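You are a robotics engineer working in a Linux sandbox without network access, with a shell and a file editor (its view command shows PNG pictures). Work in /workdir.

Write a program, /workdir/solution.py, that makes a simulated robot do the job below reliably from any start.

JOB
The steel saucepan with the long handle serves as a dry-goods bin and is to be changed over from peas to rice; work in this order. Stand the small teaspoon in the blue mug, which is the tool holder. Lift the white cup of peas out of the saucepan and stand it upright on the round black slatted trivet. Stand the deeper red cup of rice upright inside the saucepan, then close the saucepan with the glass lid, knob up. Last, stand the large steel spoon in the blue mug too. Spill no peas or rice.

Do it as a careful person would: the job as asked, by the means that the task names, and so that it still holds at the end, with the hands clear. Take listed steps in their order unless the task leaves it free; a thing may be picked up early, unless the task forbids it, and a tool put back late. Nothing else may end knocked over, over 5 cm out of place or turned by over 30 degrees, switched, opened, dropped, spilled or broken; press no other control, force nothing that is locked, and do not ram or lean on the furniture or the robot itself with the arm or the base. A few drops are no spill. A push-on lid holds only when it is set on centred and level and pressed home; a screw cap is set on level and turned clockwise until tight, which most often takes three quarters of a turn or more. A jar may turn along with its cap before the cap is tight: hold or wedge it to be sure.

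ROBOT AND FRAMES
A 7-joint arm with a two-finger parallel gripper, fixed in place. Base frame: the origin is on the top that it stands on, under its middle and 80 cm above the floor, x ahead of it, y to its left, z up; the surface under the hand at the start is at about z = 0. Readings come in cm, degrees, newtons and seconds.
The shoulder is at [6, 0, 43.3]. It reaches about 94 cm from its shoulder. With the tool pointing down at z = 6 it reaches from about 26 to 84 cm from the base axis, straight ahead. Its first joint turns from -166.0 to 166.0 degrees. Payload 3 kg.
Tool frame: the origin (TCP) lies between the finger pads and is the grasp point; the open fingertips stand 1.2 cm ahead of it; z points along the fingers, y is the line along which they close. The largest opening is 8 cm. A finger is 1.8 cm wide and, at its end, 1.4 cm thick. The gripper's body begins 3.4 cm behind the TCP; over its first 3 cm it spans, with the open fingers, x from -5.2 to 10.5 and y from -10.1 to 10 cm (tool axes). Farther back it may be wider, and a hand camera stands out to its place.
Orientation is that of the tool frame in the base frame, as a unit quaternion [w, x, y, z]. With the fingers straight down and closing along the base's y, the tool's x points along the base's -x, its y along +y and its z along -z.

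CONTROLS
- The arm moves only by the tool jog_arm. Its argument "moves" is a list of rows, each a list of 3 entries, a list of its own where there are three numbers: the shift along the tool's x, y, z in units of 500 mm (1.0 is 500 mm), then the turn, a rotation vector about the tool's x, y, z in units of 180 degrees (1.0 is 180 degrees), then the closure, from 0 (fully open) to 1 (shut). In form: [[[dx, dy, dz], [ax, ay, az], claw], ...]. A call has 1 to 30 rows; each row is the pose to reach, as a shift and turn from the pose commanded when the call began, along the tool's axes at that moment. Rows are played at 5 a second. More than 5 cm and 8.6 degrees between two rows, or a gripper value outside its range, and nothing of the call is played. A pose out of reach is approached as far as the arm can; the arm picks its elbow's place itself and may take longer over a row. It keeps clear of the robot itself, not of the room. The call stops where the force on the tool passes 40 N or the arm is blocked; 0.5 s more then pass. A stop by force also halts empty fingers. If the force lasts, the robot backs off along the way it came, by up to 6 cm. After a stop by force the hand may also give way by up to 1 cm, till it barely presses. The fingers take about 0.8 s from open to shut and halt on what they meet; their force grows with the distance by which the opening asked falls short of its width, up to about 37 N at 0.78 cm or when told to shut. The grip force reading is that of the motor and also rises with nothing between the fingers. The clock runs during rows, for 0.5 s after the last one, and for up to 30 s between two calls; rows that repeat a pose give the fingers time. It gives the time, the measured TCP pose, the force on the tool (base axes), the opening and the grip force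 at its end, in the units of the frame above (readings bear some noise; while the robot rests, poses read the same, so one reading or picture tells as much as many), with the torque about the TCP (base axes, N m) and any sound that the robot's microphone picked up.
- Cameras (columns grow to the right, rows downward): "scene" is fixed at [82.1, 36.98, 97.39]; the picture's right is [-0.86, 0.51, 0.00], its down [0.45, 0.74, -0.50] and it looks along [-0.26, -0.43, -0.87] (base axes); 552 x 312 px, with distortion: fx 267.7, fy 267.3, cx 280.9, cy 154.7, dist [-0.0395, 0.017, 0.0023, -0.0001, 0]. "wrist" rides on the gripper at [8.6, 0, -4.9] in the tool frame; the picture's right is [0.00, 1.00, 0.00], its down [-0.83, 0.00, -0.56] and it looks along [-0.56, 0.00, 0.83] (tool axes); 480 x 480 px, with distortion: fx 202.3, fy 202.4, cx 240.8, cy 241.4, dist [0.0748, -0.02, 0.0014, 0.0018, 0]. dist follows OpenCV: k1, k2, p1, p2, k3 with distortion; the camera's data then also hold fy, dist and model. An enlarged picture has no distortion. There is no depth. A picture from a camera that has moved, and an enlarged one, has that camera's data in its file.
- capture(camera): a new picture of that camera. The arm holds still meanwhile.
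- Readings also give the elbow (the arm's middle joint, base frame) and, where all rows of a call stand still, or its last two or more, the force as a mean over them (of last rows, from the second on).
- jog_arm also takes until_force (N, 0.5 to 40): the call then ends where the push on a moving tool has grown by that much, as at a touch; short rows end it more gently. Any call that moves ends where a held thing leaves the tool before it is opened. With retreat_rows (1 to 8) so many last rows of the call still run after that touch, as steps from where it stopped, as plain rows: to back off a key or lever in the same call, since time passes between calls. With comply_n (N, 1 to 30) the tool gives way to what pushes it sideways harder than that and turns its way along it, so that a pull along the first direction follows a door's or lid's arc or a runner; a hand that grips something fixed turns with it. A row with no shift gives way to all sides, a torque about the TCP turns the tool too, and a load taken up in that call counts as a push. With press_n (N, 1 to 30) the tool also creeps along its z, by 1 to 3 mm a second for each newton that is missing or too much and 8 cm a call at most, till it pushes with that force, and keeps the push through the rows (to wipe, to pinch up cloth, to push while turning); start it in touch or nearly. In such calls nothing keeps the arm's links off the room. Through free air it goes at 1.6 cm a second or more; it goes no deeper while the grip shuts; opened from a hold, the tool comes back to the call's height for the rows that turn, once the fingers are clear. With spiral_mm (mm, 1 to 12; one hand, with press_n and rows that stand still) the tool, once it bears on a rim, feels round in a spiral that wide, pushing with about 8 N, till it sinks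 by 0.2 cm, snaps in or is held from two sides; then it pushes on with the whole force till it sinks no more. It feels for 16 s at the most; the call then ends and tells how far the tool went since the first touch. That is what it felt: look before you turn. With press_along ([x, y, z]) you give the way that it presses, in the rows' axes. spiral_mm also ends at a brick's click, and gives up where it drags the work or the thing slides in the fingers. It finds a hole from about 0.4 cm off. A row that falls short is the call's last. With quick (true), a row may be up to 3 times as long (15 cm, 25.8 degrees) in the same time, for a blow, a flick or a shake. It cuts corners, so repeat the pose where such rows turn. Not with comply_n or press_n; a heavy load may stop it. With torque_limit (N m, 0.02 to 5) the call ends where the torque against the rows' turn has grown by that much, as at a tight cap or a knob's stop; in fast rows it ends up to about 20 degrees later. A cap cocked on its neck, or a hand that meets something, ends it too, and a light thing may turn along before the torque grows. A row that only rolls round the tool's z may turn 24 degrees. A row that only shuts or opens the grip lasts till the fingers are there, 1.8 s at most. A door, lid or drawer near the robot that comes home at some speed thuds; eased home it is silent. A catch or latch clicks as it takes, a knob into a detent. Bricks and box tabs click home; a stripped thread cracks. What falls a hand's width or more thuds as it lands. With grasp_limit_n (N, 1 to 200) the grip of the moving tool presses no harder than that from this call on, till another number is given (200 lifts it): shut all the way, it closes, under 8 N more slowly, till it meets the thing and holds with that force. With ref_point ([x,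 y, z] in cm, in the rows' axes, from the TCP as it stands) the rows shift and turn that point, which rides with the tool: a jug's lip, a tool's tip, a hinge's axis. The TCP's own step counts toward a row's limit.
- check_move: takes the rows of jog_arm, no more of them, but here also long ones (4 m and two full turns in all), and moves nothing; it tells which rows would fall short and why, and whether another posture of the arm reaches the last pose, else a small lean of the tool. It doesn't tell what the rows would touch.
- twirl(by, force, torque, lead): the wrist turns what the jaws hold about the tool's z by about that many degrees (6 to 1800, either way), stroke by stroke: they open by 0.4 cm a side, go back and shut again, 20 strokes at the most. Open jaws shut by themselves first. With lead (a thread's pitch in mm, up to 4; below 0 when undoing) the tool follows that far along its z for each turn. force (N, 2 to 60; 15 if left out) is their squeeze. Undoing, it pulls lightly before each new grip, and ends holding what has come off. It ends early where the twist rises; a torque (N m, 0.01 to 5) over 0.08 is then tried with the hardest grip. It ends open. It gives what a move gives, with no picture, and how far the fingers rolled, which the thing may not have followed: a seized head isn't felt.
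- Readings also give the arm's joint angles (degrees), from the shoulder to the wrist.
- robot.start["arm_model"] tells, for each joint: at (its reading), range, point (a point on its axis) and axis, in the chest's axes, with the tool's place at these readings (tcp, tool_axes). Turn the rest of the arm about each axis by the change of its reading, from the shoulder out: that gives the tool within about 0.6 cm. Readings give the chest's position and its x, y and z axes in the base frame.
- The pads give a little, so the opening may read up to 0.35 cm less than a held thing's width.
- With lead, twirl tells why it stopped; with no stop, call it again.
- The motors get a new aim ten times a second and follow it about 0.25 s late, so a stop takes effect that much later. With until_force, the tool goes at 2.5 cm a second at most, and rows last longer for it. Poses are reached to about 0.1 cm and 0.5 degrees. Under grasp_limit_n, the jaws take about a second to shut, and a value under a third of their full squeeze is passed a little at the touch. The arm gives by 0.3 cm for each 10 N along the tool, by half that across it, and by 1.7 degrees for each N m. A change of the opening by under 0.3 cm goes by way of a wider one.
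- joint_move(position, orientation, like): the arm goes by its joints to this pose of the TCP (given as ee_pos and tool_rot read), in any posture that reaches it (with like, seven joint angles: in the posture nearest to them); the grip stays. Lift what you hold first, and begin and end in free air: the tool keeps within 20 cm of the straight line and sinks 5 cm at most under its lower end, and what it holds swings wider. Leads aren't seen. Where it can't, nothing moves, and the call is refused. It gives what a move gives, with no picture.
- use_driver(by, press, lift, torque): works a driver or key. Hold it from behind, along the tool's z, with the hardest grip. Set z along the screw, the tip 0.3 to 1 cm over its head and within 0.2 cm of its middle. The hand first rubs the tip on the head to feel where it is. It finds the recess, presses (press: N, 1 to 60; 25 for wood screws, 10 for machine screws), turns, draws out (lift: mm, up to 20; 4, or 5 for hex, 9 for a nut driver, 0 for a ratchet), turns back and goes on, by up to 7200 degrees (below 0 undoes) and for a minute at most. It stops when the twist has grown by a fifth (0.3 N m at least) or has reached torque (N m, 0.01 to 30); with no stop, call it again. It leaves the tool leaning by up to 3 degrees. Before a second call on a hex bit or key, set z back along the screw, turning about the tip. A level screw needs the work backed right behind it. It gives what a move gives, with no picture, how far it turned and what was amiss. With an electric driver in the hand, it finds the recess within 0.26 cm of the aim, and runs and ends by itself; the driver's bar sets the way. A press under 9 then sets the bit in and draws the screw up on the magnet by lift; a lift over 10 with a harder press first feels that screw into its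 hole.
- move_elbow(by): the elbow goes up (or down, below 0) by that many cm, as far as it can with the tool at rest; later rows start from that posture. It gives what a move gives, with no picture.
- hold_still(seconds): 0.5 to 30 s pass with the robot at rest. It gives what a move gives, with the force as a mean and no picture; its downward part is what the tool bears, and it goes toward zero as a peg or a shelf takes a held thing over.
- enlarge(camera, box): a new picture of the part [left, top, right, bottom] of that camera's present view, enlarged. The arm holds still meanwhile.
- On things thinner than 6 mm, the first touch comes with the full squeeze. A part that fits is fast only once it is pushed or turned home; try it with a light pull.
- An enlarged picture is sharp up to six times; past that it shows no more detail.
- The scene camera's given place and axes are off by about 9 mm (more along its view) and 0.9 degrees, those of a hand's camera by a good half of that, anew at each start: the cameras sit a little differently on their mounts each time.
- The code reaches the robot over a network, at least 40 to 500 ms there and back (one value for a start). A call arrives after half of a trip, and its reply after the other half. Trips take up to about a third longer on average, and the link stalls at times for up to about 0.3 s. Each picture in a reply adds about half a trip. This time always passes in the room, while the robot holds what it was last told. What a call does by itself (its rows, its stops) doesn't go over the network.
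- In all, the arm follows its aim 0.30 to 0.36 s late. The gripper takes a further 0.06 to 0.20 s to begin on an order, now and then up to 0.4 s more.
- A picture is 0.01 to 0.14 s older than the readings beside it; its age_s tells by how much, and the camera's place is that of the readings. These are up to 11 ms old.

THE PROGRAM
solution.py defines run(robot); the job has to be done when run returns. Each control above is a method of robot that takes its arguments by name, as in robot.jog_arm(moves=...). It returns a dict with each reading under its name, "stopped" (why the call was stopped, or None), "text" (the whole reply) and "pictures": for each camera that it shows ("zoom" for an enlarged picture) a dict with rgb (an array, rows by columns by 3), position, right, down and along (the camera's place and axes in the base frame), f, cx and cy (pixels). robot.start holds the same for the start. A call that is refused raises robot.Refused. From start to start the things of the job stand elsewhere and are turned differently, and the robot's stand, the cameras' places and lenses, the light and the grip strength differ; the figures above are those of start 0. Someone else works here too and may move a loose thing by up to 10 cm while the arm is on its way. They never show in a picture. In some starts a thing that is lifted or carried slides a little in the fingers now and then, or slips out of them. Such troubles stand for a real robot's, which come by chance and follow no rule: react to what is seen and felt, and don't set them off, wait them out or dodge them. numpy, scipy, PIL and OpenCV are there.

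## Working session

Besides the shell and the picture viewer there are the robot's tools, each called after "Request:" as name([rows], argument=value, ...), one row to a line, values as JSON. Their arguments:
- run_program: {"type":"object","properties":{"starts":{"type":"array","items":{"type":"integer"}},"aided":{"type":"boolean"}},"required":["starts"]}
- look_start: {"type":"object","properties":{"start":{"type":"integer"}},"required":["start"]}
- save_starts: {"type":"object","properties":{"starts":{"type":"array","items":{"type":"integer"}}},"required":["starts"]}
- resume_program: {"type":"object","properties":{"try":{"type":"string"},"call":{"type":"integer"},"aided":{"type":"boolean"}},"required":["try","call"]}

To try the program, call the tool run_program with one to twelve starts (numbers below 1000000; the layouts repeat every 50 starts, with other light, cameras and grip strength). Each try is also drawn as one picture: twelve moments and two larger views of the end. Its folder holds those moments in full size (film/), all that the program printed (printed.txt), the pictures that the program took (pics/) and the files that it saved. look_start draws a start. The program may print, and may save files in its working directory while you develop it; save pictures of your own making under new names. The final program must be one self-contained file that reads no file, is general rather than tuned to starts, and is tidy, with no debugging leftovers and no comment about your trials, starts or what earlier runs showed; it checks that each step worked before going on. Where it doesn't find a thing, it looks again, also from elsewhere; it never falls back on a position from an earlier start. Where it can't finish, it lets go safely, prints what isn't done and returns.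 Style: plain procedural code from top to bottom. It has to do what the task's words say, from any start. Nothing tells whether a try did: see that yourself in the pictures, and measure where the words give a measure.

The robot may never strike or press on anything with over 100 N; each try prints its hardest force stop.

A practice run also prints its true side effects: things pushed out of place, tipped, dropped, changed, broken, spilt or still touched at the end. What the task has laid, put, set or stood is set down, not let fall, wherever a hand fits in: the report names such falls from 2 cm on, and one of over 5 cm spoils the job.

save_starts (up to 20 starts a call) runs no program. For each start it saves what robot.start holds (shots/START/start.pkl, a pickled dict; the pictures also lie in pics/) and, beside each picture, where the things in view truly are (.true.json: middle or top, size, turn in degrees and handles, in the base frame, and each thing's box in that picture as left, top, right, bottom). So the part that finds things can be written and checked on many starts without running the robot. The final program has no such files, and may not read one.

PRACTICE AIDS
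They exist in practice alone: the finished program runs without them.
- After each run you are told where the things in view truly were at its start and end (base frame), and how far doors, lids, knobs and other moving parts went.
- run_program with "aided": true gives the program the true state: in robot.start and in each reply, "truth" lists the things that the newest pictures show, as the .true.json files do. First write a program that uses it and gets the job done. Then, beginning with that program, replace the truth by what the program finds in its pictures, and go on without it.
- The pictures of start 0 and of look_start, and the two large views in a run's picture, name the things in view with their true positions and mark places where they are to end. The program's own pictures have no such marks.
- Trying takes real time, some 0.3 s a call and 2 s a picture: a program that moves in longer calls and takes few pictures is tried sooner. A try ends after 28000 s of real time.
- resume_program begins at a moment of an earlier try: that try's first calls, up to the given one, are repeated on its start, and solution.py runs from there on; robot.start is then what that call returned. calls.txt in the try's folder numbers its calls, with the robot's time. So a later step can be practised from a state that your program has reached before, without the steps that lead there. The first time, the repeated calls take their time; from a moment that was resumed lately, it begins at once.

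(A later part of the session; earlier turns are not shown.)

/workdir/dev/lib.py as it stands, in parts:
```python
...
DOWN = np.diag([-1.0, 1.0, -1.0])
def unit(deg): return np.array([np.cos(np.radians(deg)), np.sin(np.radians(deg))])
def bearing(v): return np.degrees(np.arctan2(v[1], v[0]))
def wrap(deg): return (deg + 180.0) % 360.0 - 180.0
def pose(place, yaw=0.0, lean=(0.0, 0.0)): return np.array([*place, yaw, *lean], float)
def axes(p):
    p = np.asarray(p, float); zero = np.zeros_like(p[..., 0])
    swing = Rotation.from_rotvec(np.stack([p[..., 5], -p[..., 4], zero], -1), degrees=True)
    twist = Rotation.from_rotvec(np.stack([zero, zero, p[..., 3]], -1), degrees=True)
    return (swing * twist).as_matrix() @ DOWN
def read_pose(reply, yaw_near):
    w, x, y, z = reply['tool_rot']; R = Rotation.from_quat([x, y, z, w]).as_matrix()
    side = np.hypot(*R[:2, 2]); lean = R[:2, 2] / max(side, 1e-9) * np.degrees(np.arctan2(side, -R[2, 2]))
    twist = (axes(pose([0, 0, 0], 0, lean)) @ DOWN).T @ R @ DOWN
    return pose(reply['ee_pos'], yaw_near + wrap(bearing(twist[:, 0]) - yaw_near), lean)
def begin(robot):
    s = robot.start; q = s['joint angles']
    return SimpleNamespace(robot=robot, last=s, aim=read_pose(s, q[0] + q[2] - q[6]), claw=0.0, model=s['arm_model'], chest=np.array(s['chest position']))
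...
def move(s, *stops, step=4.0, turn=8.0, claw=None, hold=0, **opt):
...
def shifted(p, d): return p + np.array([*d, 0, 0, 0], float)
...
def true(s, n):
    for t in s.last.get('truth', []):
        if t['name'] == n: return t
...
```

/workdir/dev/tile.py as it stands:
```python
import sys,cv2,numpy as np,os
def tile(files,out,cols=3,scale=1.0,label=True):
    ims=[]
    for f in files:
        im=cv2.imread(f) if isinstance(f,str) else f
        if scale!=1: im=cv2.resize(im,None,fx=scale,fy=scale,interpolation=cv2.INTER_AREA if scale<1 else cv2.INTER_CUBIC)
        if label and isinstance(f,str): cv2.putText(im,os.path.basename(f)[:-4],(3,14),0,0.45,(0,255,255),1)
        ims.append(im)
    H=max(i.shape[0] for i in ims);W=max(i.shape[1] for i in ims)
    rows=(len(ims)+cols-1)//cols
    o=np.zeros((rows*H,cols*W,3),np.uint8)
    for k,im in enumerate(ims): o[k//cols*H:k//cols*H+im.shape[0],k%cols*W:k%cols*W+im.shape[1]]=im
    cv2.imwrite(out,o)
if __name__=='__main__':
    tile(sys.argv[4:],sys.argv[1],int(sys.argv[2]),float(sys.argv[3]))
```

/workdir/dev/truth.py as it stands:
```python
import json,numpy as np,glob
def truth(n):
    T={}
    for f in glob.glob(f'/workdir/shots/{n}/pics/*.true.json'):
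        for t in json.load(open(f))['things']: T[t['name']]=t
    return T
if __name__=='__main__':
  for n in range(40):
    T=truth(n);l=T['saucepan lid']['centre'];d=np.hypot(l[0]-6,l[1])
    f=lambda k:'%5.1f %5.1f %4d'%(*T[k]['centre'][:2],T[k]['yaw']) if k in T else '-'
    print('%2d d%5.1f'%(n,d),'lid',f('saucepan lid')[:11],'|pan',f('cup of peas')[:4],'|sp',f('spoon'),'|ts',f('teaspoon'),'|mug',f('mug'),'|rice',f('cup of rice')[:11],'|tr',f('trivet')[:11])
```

View /workdir/dev/a.png

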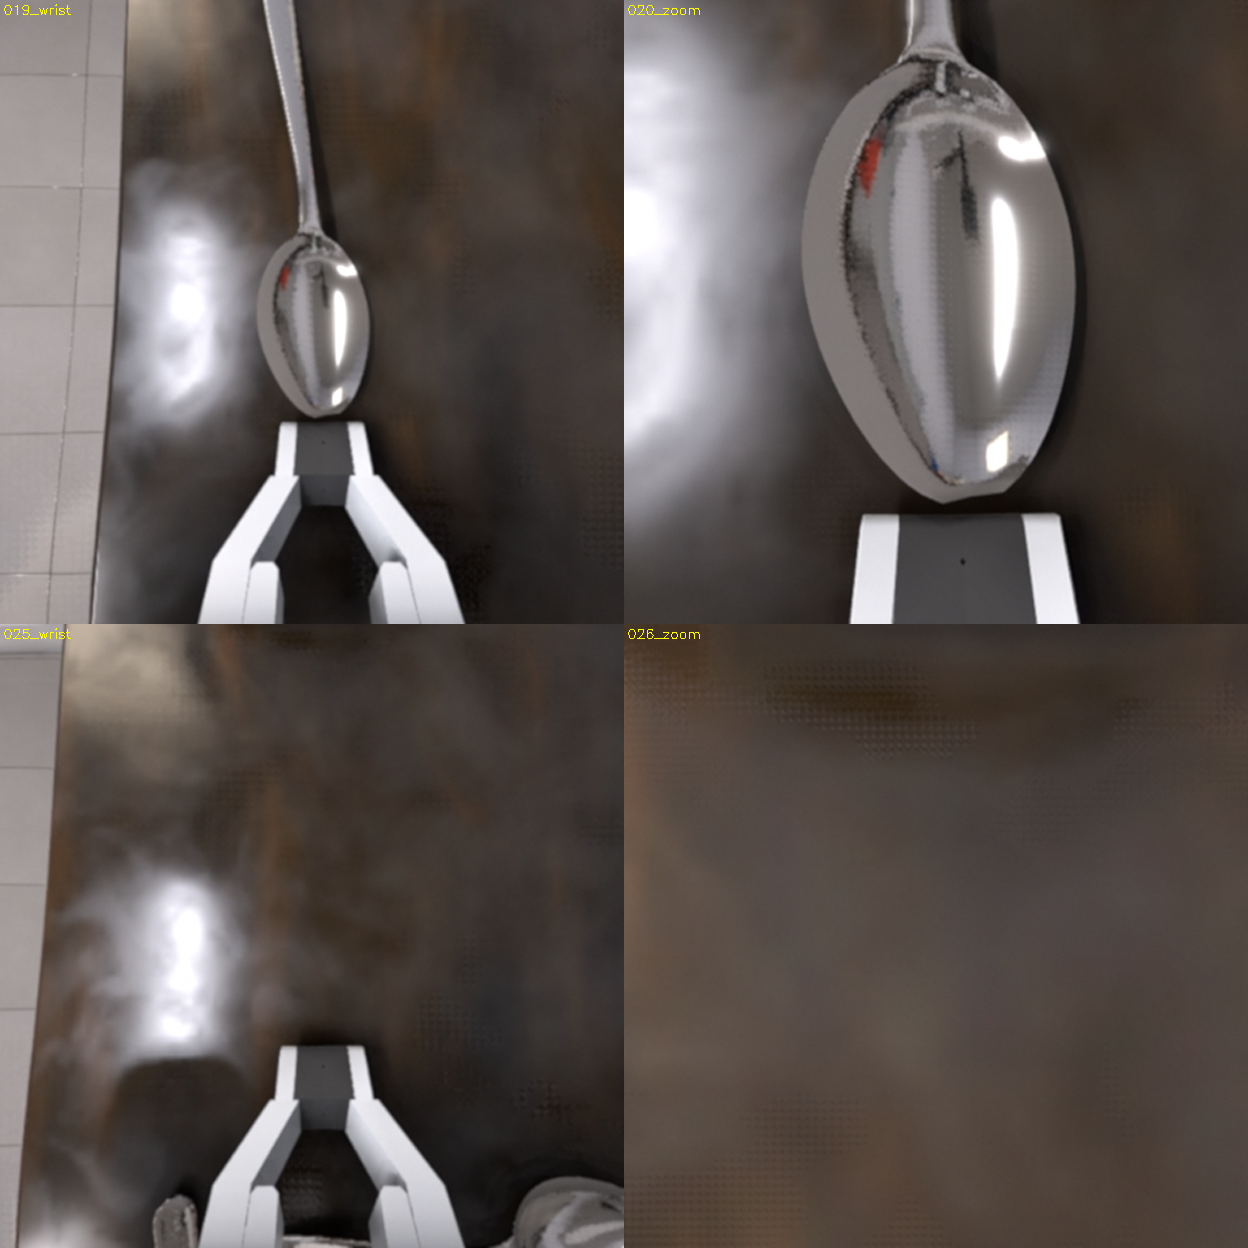

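```bash
cd /workdir
cat >> dev/lib.py <<'EOF'
def as_pose(place, R, yaw_near):
    side = np.hypot(*R[:2, 2]); lean = R[:2, 2] / max(side, 1e-9) * np.degrees(np.arctan2(side, -R[2, 2]))
    twist = (axes(pose([0, 0, 0], 0, lean)) @ DOWN).T @ R @ DOWN
    return pose(place, yaw_near + wrap(bearing(twist[:, 0]) - yaw_near), lean)
_r, _t = np.meshgrid(np.linspace(0, 1, 9), np.radians(np.arange(0, 360, 5)))
BOWL = np.stack([14.55 + 3.15 * _r * np.cos(_t), 1.95 * _r * np.sin(_t), 4.18 - np.sqrt(4.3 ** 2 - (3.15 * _r) ** 2)], -1).reshape(-1, 3)
def scoop(edge, toward, yaw, slope, lean=45):
    u = unit(toward)
    S = (Rotation.from_rotvec([-u[1] * slope, u[0] * slope, 0], degrees=True) * Rotation.from_euler('z', yaw, degrees=True)).as_matrix()
    B = BOWL @ S.T; front = B[np.argmax(B[:, :2] @ u)]
    pivot = np.array([*(edge - front[:2]), -B[:, 2].min()])
    g = np.radians(90 - lean) - np.arcsin(-S[2, 0])
    z = S[:, 0] * np.cos(g) - S[:, 2] * np.sin(g); y = -S[:, 1]
    return as_pose(pivot - 1.08 * z, np.c_[np.cross(y, z), y, z], 180)
EOF
cat dev/lib.py > solution.py; cat >> solution.py <<'EOF'
def run(robot):
    s=begin(robot);s.claw=1;s.aim=read_pose(robot.start,180)
    def rep(t,pr=True):
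        l=true(s,'saucepan lid');p=true(s,'spoon');c=np.array(l['centre'][:2])
        if pr:print(t,'p',p['tilt'],p['centre'][2],c,'moved %.2f'%((c-c0)@u),l['foot_top_z'][1],'w',s.last['grip_width'],'oor' if 'out of reach' in s.last['text'] else '')
        return c
    c=rep('0',False)
    move(s,scoop(np.array([99,6]),0,0,33),step=2)
    for side,phi,psi,sl in ((1,30,0,36),(1,30,0,44),(1,45,0,42),(-1,20,0,38)):
        rad=bearing(c-[6,0]);yaw=rad-side*psi
        U=lambda f:unit(rad-side*f)
        c0=c;u=U(phi)
        H=lambda r,a:scoop(c0-r*u,rad-side*phi,yaw,a)
        print('--',side,phi,psi,sl,H(8.3,sl).round(1))
        move(s,H(11,33),step=1.5,grasp_limit_n=200)
        move(s,hold=2,grasp_limit_n=2.5);move(s,H(11,sl),step=.7,hold=1);move(s,hold=2,grasp_limit_n=15)
        move(s,H(8.3,sl),step=.6,hold=1);rep('in')
        move(s,*[H(8.3-k*.05,a) for k,a in enumerate(np.linspace(sl,13,5))],step=.7,hold=1);c=rep('up')
        P=c+8.05*u
        move(s,*[scoop(P-(16.6-.3*(phi-f)/20)*U(f),rad-side*f,yaw,13) for f in np.linspace(phi,phi/2,5)[1:]],step=.8,hold=1);c=rep('sw')
        move(s,shifted(s.aim,[-2,0,0]),step=1,hold=1);c=rep('out',False)
        move(s,hold=3,grasp_limit_n=2.5)
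        move(s,scoop(c-11*U(phi/2),rad,yaw,22),scoop(c-11*U(phi/2),rad,yaw,33),step=.7,hold=1)
EOF
```

```text
(no output)
```

Request:
resume_program(try="018_start14", call=13, aided=true)

```text
start 14: the program ran to its end; ended at 121 s after 41 calls; force stops 2, the hardest at 46 N; side effects: dessert spoon is still touched; picture: runs/025_start14/film.png
truly, at the start (base frame, cm): teaspoon middle [82.1, 0.0, 0.7], turned -79.0 degrees; mug middle [92.3, -25.1, 4.8], turned -92.0 degrees; cup of peas middle [77.0, -19.0, 4.3], turned 180.0 degrees; trivet middle [40.1, 2.4, 0.9], turned -8.0 degrees; cup of rice middle [59.5, -21.8, 4.3], turned 30.0 degrees; saucepan middle [77.0, -27.4, 4.9], turned -90.0 degrees; saucepan lid middle [114.0, 3.3, 2.9], turned 135.0 degrees; spoon middle [69.3, 4.2, 0.9], turned -125.0 degrees; skimmer middle [26.3, -38.5, 24.2], turned 149.0 degrees; quail egg middle [32.8, -46.3, 20.3], turned -171.0 degrees; aluminium pot middle [35.0, -41.5, 18.4], turned 180.0 degrees; quail egg middle [32.1, -44.4, 18.3], turned 93.0 degrees; quail egg middle [34.6, -44.6, 19.0], turned -111.0 degrees; quail egg middle [34.4, -41.9, 17.7], turned 29.0 degrees; quail egg middle [37.2, -40.8, 18.1], turned -32.0 degrees; quail egg middle [36.8, -45.9, 20.0], turned 25.0 degrees
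truly, at the end (base frame, cm): teaspoon middle [82.1, 0.0, 0.7], turned -79.0 degrees; mug middle [92.3, -25.1, 4.8], turned -92.0 degrees; cup of peas middle [75.8, -19.3, 4.3], turned -170.0 degrees; trivet middle [40.1, 2.4, 0.9], turned -8.0 degrees; saucepan middle [77.2, -27.5, 4.9], turned -80.0 degrees; saucepan lid middle [111.8, -2.9, 2.9], turned -176.0 degrees; spoon middle [93.0, -4.3, 5.0], turned -2.0 degrees; garlic bulb middle [108.0, -21.0, 4.4], turned -160.0 degrees; mortar middle [95.0, -38.0, 4.3], turned 180.0 degrees; wooden board middle [118.0, -25.0, 0.9], turned -178.0 degrees; carrot middle [118.0, -31.0, 3.4], turned -172.0 degrees
truly, parts that move: right pot cupboard door turns from 0 (shut) to 108 (open) degrees: 0 at the start, 0 to 0 on the way, 0 at the end; left pot cupboard door turns from 0 (shut) to 108 (open) degrees: 0 at the start, 0 to 0 on the way, 0 at the end
-- 1 30 0 36 [ 90.4   6.1   9.  169.9  44.7  11.2]
in p 36 4.7 [114.2   3.2] moved 0.22 5.8 w 1.22 
up p 13 2.2 [114.3   3.2] moved 0.31 6.2 w 1.22 
sw p 14 2.4 [113.6   1.5] moved 0.50 6.2 w 1.23 
-- 1 30 0 44 [ 91.    4.   10.6 165.4  44.5  11.4]
in p 45 5.6 [113.7   1.4] moved 0.17 5.8 w 1.21 
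up p 13 2.2 [113.8   1.4] moved 0.26 6.2 w 1.21 
sw p 14 2.4 [113.1  -0.2] moved 0.43 6.2 w 1.26 
-- 1 45 0 42 [ 90.9   4.6   8.5 160.8  45.2  16.6]
in p 44 4.5 [113.   -0.3] moved 0.00 5.8 w 1.21 
up p 14 2.0 [113.1  -0.3] moved 0.07 6.2 w 1.21 
sw p 15 2.3 [111.5  -2.7] moved 0.64 6.1 w 1.25 
-- -1 20 0 38 [ 87.8  -4.6  10.1 187.3  44.7  -7.8]
in p 36 5.3 [111.7  -3. ] moved 0.28 5.8 w 1.23 
up p 23 3.6 [111.8  -2.9] moved 0.41 5.8 w 1.23 
sw p 23 3.6 [111.8  -2.9] moved 0.41 5.8 w 1.23
```

```bash
cd /workdir
python3 - <<'EOF'
import pickle,numpy as np,sys
sys.path.insert(0,'dev')
from lib import *
from truth import truth
for n in range(40):
    s=pickle.load(open(f'shots/{n}/start.pkl','rb'))
    w,x,y,z=s['tool_rot'];R=Rotation.from_quat([x,y,z,w]).as_matrix();p=s['pictures']['wrist'];c=s['pictures']['scene']
    o=R.T@(np.array(p['position'])-s['ee_pos']);a=R.T@p['along'];r=R.T@p['right']
    t=-c['position'][2]/c['along'][2];hit=np.array(c['position'])+t*np.array(c['along'])
    print(n,'mount',o.round(1),'pitch %.0f'%np.degrees(np.arctan2(-a[0],a[2])),r.round(2),p['rgb'].shape[:2],'f%.0f'%p['f'],'| ee',np.round(s['ee_pos']),'q7 %.0f'%s['joint angles'][6],'| look',hit[:2].round(),'pan',truth(n)['cup of peas']['centre'][:2])
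EOF
```

```text
0 mount [ 8.6  0.  -4.8] pitch 34 [0. 1. 0.] (480, 480) f202 | ee [ 37. -39.  34.] q7 -51 | look [ 53. -11.] pan [67.0, -19.0]
1 mount [ 8.6 -0.  -4.8] pitch 34 [0. 1. 0.] (480, 480) f202 | ee [ 44. -20.  37.] q7 -17 | look [ 58. -29.] pan [57.0, -19.0]
2 mount [ 8.6  0.  -4.8] pitch 34 [-0.  1. -0.] (480, 480) f202 | ee [43. 15. 41.] q7 21 | look [73. -1.] pan [77.0, -19.0]
3 mount [ 8.6 -0.  -4.8] pitch 34 [0. 1. 0.] (480, 480) f202 | ee [44.  6. 40.] q7 9 | look [51. -0.] pan [62.0, -19.0]
4 mount [ 8.6 -0.1 -4.8] pitch 34 [0. 1. 0.] (480, 480) f202 | ee [ 41. -26.  38.] q7 -24 | look [59.  2.] pan [67.0, -19.0]
5 mount [ 8.6 -0.  -4.8] pitch 34 [0. 1. 0.] (480, 480) f202 | ee [ 42. -18.  37.] q7 -18 | look [68.  4.] pan [67.0, -19.0]
6 mount [ 8.5  0.  -4.8] pitch 34 [ 0.  1. -0.] (480, 480) f202 | ee [ 38. -30.  38.] q7 -24 | look [58. -4.] pan [57.0, -19.0]
7 mount [ 8.6  0.  -4.8] pitch 34 [-0.  1.  0.] (480, 480) f202 | ee [ 37. -32.  33.] q7 -46 | look [ 52. -30.] pan [62.0, -19.0]
8 mount [ 8.6  0.  -4.8] pitch 34 [-0.  1. -0.] (480, 480) f202 | ee [ 43. -10.  40.] q7 -16 | look [ 62. -16.] pan [57.0, -19.0]
9 mount [ 8.6 -0.  -4.8] pitch 34 [-0.  1. -0.] (480, 480) f202 | ee [47. 12. 40.] q7 15 | look [56. -7.] pan [57.0, -19.0]
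10 mount [ 8.6 -0.  -4.8] pitch 34 [0. 1. 0.] (480, 480) f202 | ee [ 37. -31.  40.] q7 -29 | look [ 48. -21.] pan [52.0, -19.0]
11 mount [ 8.6  0.  -4.8] pitch 34 [0. 1. 0.] (480, 480) f202 | ee [48. -1. 41.] q7 -1 | look [ 57. -17.] pan [47.0, -19.0]
12 mount [ 8.6 -0.  -4.8] pitch 34 [-0.  1. -0.] (480, 480) f202 | ee [50.  3. 33.] q7 3 | look [47. 48.] pan [60.8, 34.0]
13 mount [ 8.7  0.  -4.8] pitch 34 [-0.  1. -0.] (480, 480) f202 | ee [48.  5. 31.] q7 6 | look [50. -9.] pan [57.0, -19.0]
14 mount [ 8.6  0.1 -4.8] pitch 34 [-0.  1.  0.] (480, 480) f202 | ee [ 28. -36.  36.] q7 -59 | look [65. -7.] pan [77.0, -19.0]
15 mount [ 8.6 -0.  -4.8] pitch 34 [-0.  1.  0.] (480, 480) f202 | ee [47.  9. 37.] q7 11 | look [35. 10.] pan [47.0, -19.0]
16 mount [ 8.6  0.  -4.8] pitch 34 [-0.  1. -0.] (480, 480) f202 | ee [48.  4. 38.] q7 5 | look [ 65. -10.] pan [62.0, -19.0]
17 mount [ 8.6  0.  -4.8] pitch 34 [0. 1. 0.] (480, 480) f202 | ee [42. 17. 41.] q7 25 | look [ 48. -12.] pan [47.0, -19.0]
18 mount [ 8.6  0.  -4.8] pitch 34 [-0.  1.  0.] (480, 480) f202 | ee [ 44. -10.  40.] q7 -14 | look [ 57. -31.] pan [67.0, -19.0]
19 mount [ 8.6  0.  -4.8] pitch 34 [-0.  1. -0.] (480, 480) f202 | ee [55.  2. 37.] q7 2 | look [62.  1.] pan [67.0, -19.0]
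20 mount [ 8.6 -0.  -4.8] pitch 34 [-0.  1.  0.] (480, 480) f202 | ee [53. -8. 41.] q7 -9 | look [ 61. -20.] pan [57.0, -19.0]
21 mount [ 8.6 -0.  -4.8] pitch 34 [0. 1. 0.] (480, 480) f202 | ee [ 39. -16.  40.] q7 -26 | look [57. -6.] pan [57.0, -19.0]
22 mount [ 8.6 -0.  -4.8] pitch 34 [ 0.  1. -0.] (480, 480) f202 | ee [33. 25. 41.] q7 42 | look [58. -6.] pan [62.0, -19.0]
23 mount [ 8.6 -0.  -4.8] pitch 34 [-0.  1.  0.] (480, 480) f202 | ee [ 37. -31.  34.] q7 -44 | look [ 61. -11.] pan [57.0, -19.0]
24 mount [ 8.6  0.  -4.8] pitch 34 [0. 1. 0.] (480, 480) f202 | ee [47.  4. 33.] q7 5 | look [ 58. -20.] pan [47.0, -19.0]
25 mount [ 8.6 -0.  -4.8] pitch 34 [ 0.  1. -0.] (480, 480) f202 | ee [44. -4. 39.] q7 -6 | look [44. 39.] pan [53.7, 26.9]
26 mount [ 8.6 -0.  -4.8] pitch 34 [-0.  1. -0.] (480, 480) f202 | ee [ 40. -23.  32.] q7 -34 | look [52. -9.] pan [57.0, -19.0]
27 mount [ 8.6  0.1 -4.8] pitch 34 [0. 1. 0.] (480, 480) f202 | ee [ 35. -35.  40.] q7 -50 | look [ 67. -11.] pan [77.0, -19.0]
28 mount [ 8.5  0.  -4.8] pitch 34 [-0.  1. -0.] (480, 480) f202 | ee [40. 13. 37.] q7 21 | look [72.  0.] pan [77.0, -19.0]
29 mount [ 8.6 -0.  -4.8] pitch 34 [0. 1. 0.] (480, 480) f202 | ee [42. 15. 32.] q7 22 | look [ 57. -11.] pan [57.0, -19.0]
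30 mount [ 8.6 -0.  -4.8] pitch 34 [0. 1. 0.] (480, 480) f202 | ee [44. 21. 37.] q7 29 | look [54. -0.] pan [47.0, -19.0]
31 mount [ 8.6  0.1 -4.8] pitch 34 [-0.  1.  0.] (480, 480) f202 | ee [ 36. -42.  38.] q7 -54 | look [ 64. -36.] pan [67.0, -19.0]
32 mount [ 8.6  0.1 -4.8] pitch 34 [-0.  1.  0.] (480, 480) f202 | ee [39. 14. 40.] q7 23 | look [70. -6.] pan [57.0, -19.0]
33 mount [ 8.6  0.  -4.8] pitch 34 [0. 1. 0.] (480, 480) f202 | ee [ 45. -11.  33.] q7 -10 | look [ 62. -24.] pan [62.0, -19.0]
34 mount [ 8.6  0.  -4.8] pitch 34 [-0.  1.  0.] (480, 480) f202 | ee [ 46. -14.  37.] q7 -14 | look [ 50. -19.] pan [62.0, -19.0]
35 mount [ 8.6 -0.  -4.8] pitch 34 [-0.  1.  0.] (480, 480) f202 | ee [ 26. -33.  36.] q7 -58 | look [ 49. -18.] pan [57.0, -19.0]
36 mount [ 8.6  0.  -4.8] pitch 34 [ 0.  1. -0.] (480, 480) f202 | ee [48.  9. 39.] q7 11 | look [53. -3.] pan [67.0, -19.0]
37 mount [ 8.6 -0.1 -4.8] pitch 34 [-0.  1.  0.] (480, 480) f202 | ee [48.  7. 36.] q7 9 | look [72. -9.] pan [77.0, -19.0]
38 mount [ 8.6  0.  -4.8] pitch 34 [-0.  1. -0.] (480, 480) f202 | ee [ 38. -31.  41.] q7 -28 | look [ 65. -36.] pan [57.0, -19.0]
39 mount [ 8.6 -0.  -4.8] pitch 34 [-0.  1.  0.] (480, 480) f202 | ee [48. 28. 33.] q7 34 | look [54. -3.] pan [62.0, -19.0]
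```

```bash
cd /workdir; cat dev/lib.py > solution.py; cat >> solution.py <<'EOF'
def run(robot):
    import pickle
    s=begin(robot)
    c=robot.start['pictures']['scene']
    b0=bearing(np.array(c['position'])-c['position'][2]/c['along'][2]*np.array(c['along']))
    move(s,pose([*s.aim[:2],43],s.aim[3]))
    out=[];ok=[]
    for r,b,z,yaw,lean in ((55,22,42,-90,0),(45,20,44,0,-10),(45,-20,44,0,-10),(58,-20,42,90,0),(55,0,42,180,12),(74,5,38,180,42)):
        b+=b0
        ok.append(move(s,pose([*(r*unit(b)),z],b+yaw,lean*unit(b)),hold=1))
        r=robot.capture(camera='wrist');p=dict(r['pictures']['wrist']);p['truth']=r.get('truth');p['ee']=s.last['ee_pos'];p['rot']=s.last['tool_rot'];out.append(p)
    print(ok,s.last['time_s'])
    pickle.dump(out,open('survey.pkl','wb'))
EOF
```

```text
(no output)
```

Request:
run_program(starts=[0], aided=true)

```text
start 0: the program ran to its end; ended at 26 s after 13 calls; force stops 0; side effects: none; picture: runs/026_start0/film.png
truly, at the start (base frame, cm): teaspoon middle [70.4, -6.0, 0.7], turned -3.0 degrees; mug middle [83.8, -22.1, 4.8], turned -116.0 degrees; cup of peas middle [67.0, -19.0, 4.3], turned 180.0 degrees; trivet middle [28.8, 2.9, 0.9], turned -37.0 degrees; cup of rice middle [49.4, -23.4, 4.3], turned -65.0 degrees; saucepan middle [67.0, -27.3, 4.9], turned -90.0 degrees; saucepan lid middle [91.0, 5.1, 2.9], turned 97.0 degrees; spoon middle [65.5, 7.0, 0.9], turned 106.0 degrees; quail egg middle [29.7, -42.7, 18.5], turned -31.0 degrees; quail egg middle [26.8, -45.9, 20.0], turned 25.0 degrees; quail egg middle [27.2, -40.8, 18.1], turned -32.0 degrees; quail egg middle [29.0, -46.0, 18.0], turned -51.0 degrees; quail egg middle [27.1, -43.7, 17.5], turned -151.0 degrees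; aluminium pot middle [25.0, -41.5, 18.4], turned -180.0 degrees; quail egg middle [24.6, -44.5, 19.0], turned -111.0 degrees; quail egg middle [24.4, -41.9, 17.7], turned 29.0 degrees
truly, at the end (base frame, cm): teaspoon middle [70.4, -6.0, 0.7], turned -3.0 degrees; mug middle [83.8, -22.1, 4.8], turned -116.0 degrees; cup of peas middle [67.0, -19.0, 4.3], turned 180.0 degrees; trivet middle [28.8, 2.9, 0.9], turned -37.0 degrees; cup of rice middle [49.4, -23.4, 4.3], turned -65.0 degrees; saucepan middle [67.0, -27.3, 4.9], turned -90.0 degrees; saucepan lid middle [91.0, 5.1, 2.9], turned 97.0 degrees; spoon middle [65.5, 7.0, 0.9], turned 106.0 degrees; garlic bulb middle [98.0, -21.0, 4.4], turned -160.0 degrees
[True, True, True, True, True, True] 24.9
```

```bash
cd /workdir; ls runs/026_start0 runs/026_start0/pics; python3 dev/tile.py dev/a.png 3 1.25 $(ls runs/026_start0/pics/*wrist.png | sed -n 2,7p); cat runs/026_start0/pics/004_wrist.json 2>/dev/null | head -c 900
```

```text
runs/026_start0:
calls.txt
film
film.png
pics
printed.txt
solution.py
survey.pkl

runs/026_start0/pics:
000_scene.json
000_scene.png
000_wrist.json
000_wrist.png
004_wrist.json
004_wrist.png
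006_wrist.json
006_wrist.png
009_wrist.json
009_wrist.png
011_wrist.json
011_wrist.png
014_wrist.json
014_wrist.png
016_wrist.json
016_wrist.png
{"position": [52.73, 18.26, 47.01], "right": [0.9839, 0.1789, 0.0049], "down": [0.1451, -0.8135, 0.5633], "along": [0.1048, -0.5534, -0.8263], "f": 202.3, "cx": 240.8, "cy": 241.4, "fy": 202.4, "dist": [0.0748, -0.02, 0.0014, 0.0018, 0], "model": "radial", "age_s": 0.076}
```

View /workdir/dev/a.png

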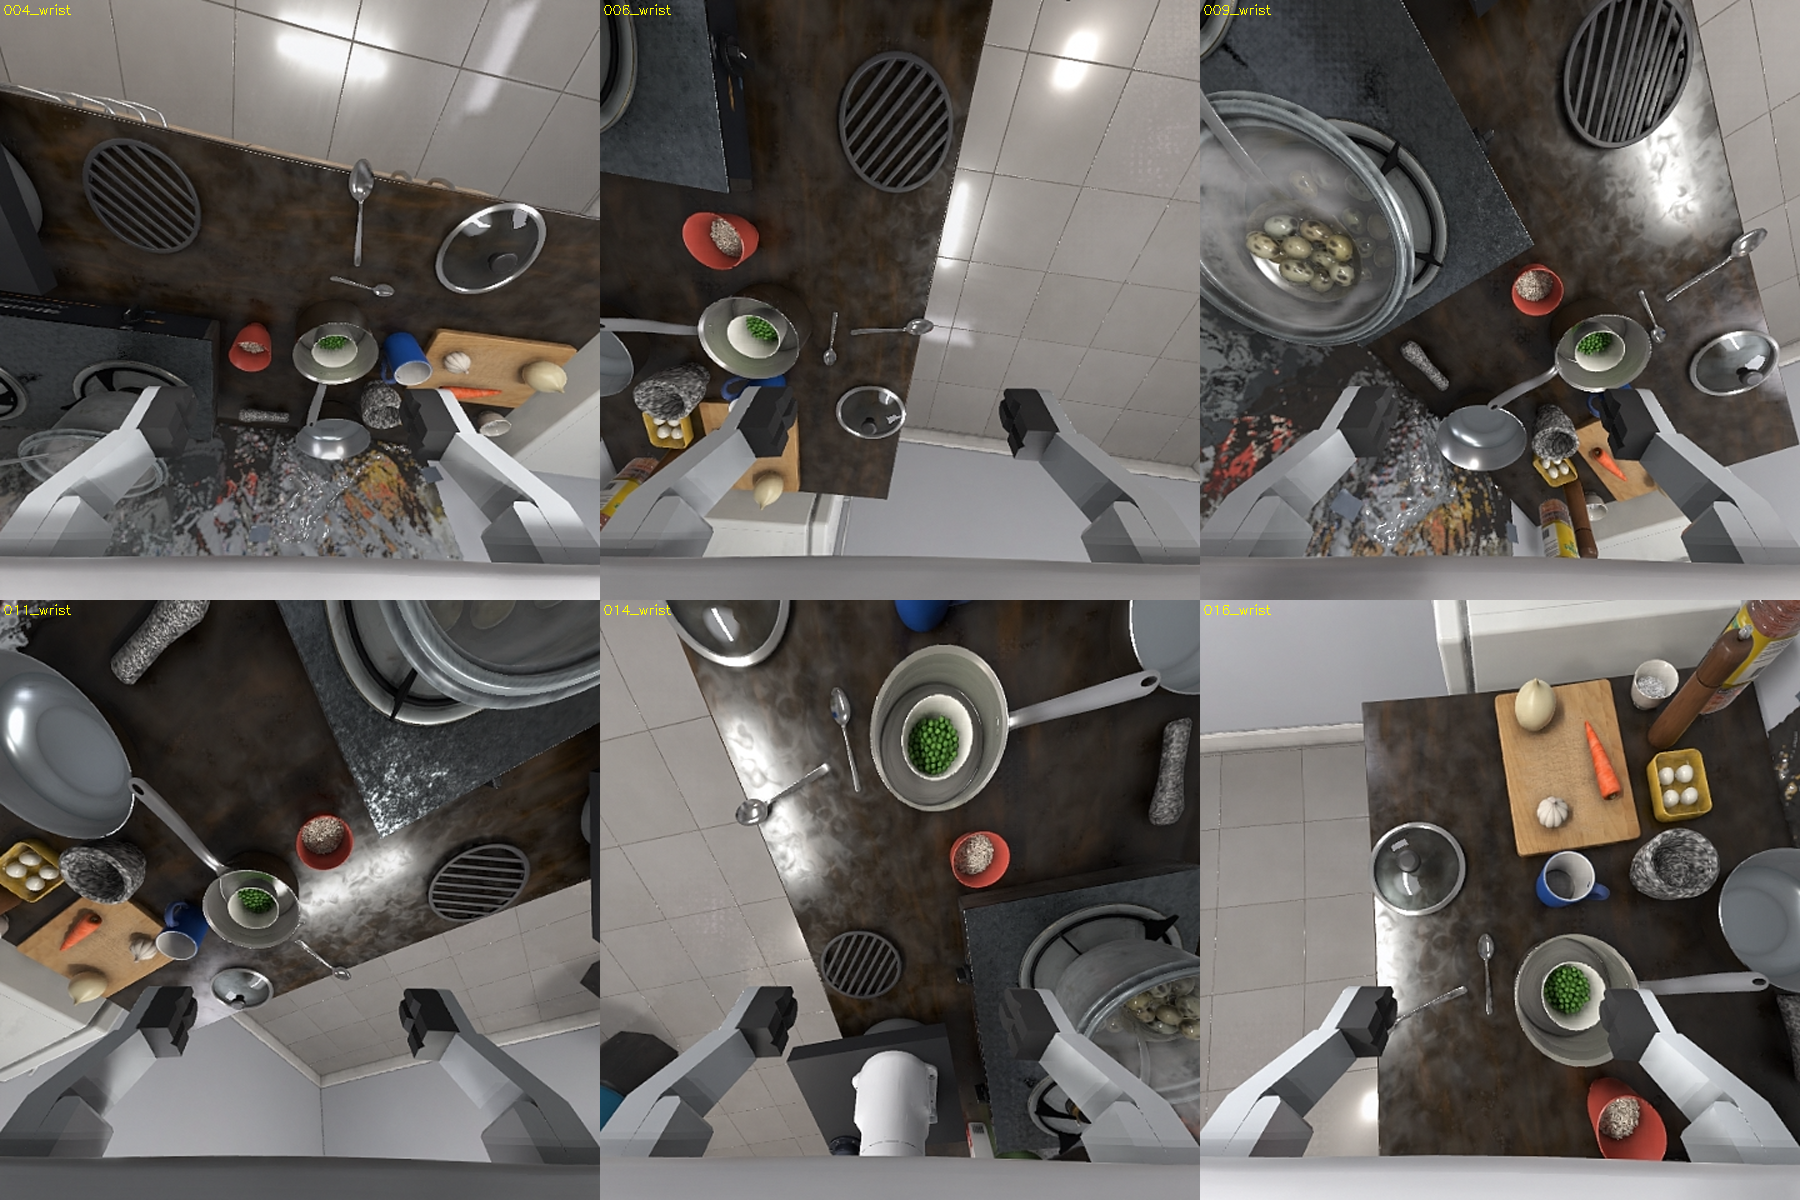

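```bash
cd /workdir; cat dev/lib.py > solution.py; cat >> solution.py <<'EOF'
def run(robot):
    import pickle
    s=begin(robot)
    c=robot.start['pictures']['scene']
    b0=bearing(np.array(c['position'])-c['position'][2]/c['along'][2]*np.array(c['along']))
    move(s,pose([*s.aim[:2],43],s.aim[3]))
    out=[];ok=[]
    for r,b,z,yaw,lean in ((58,18,42,-90,12),(48,15,43,0,14),(50,-10,43,0,14),(62,-8,42,90,15),(52,0,42,180,25),(74,8,38,180,42)):
        b+=b0
        ok.append(move(s,pose([*(r*unit(b)),z],b+yaw,lean*unit(b+yaw+180)),hold=1))
        r=robot.capture(camera='wrist');p=dict(r['pictures']['wrist']);p['truth']=r.get('truth');p['ee']=s.last['ee_pos'];p['rot']=s.last['tool_rot'];out.append(p)
    if not all(ok):print(ok)
    pickle.dump(out,open('survey.pkl','wb'))
EOF
```

```text
(no output)
```

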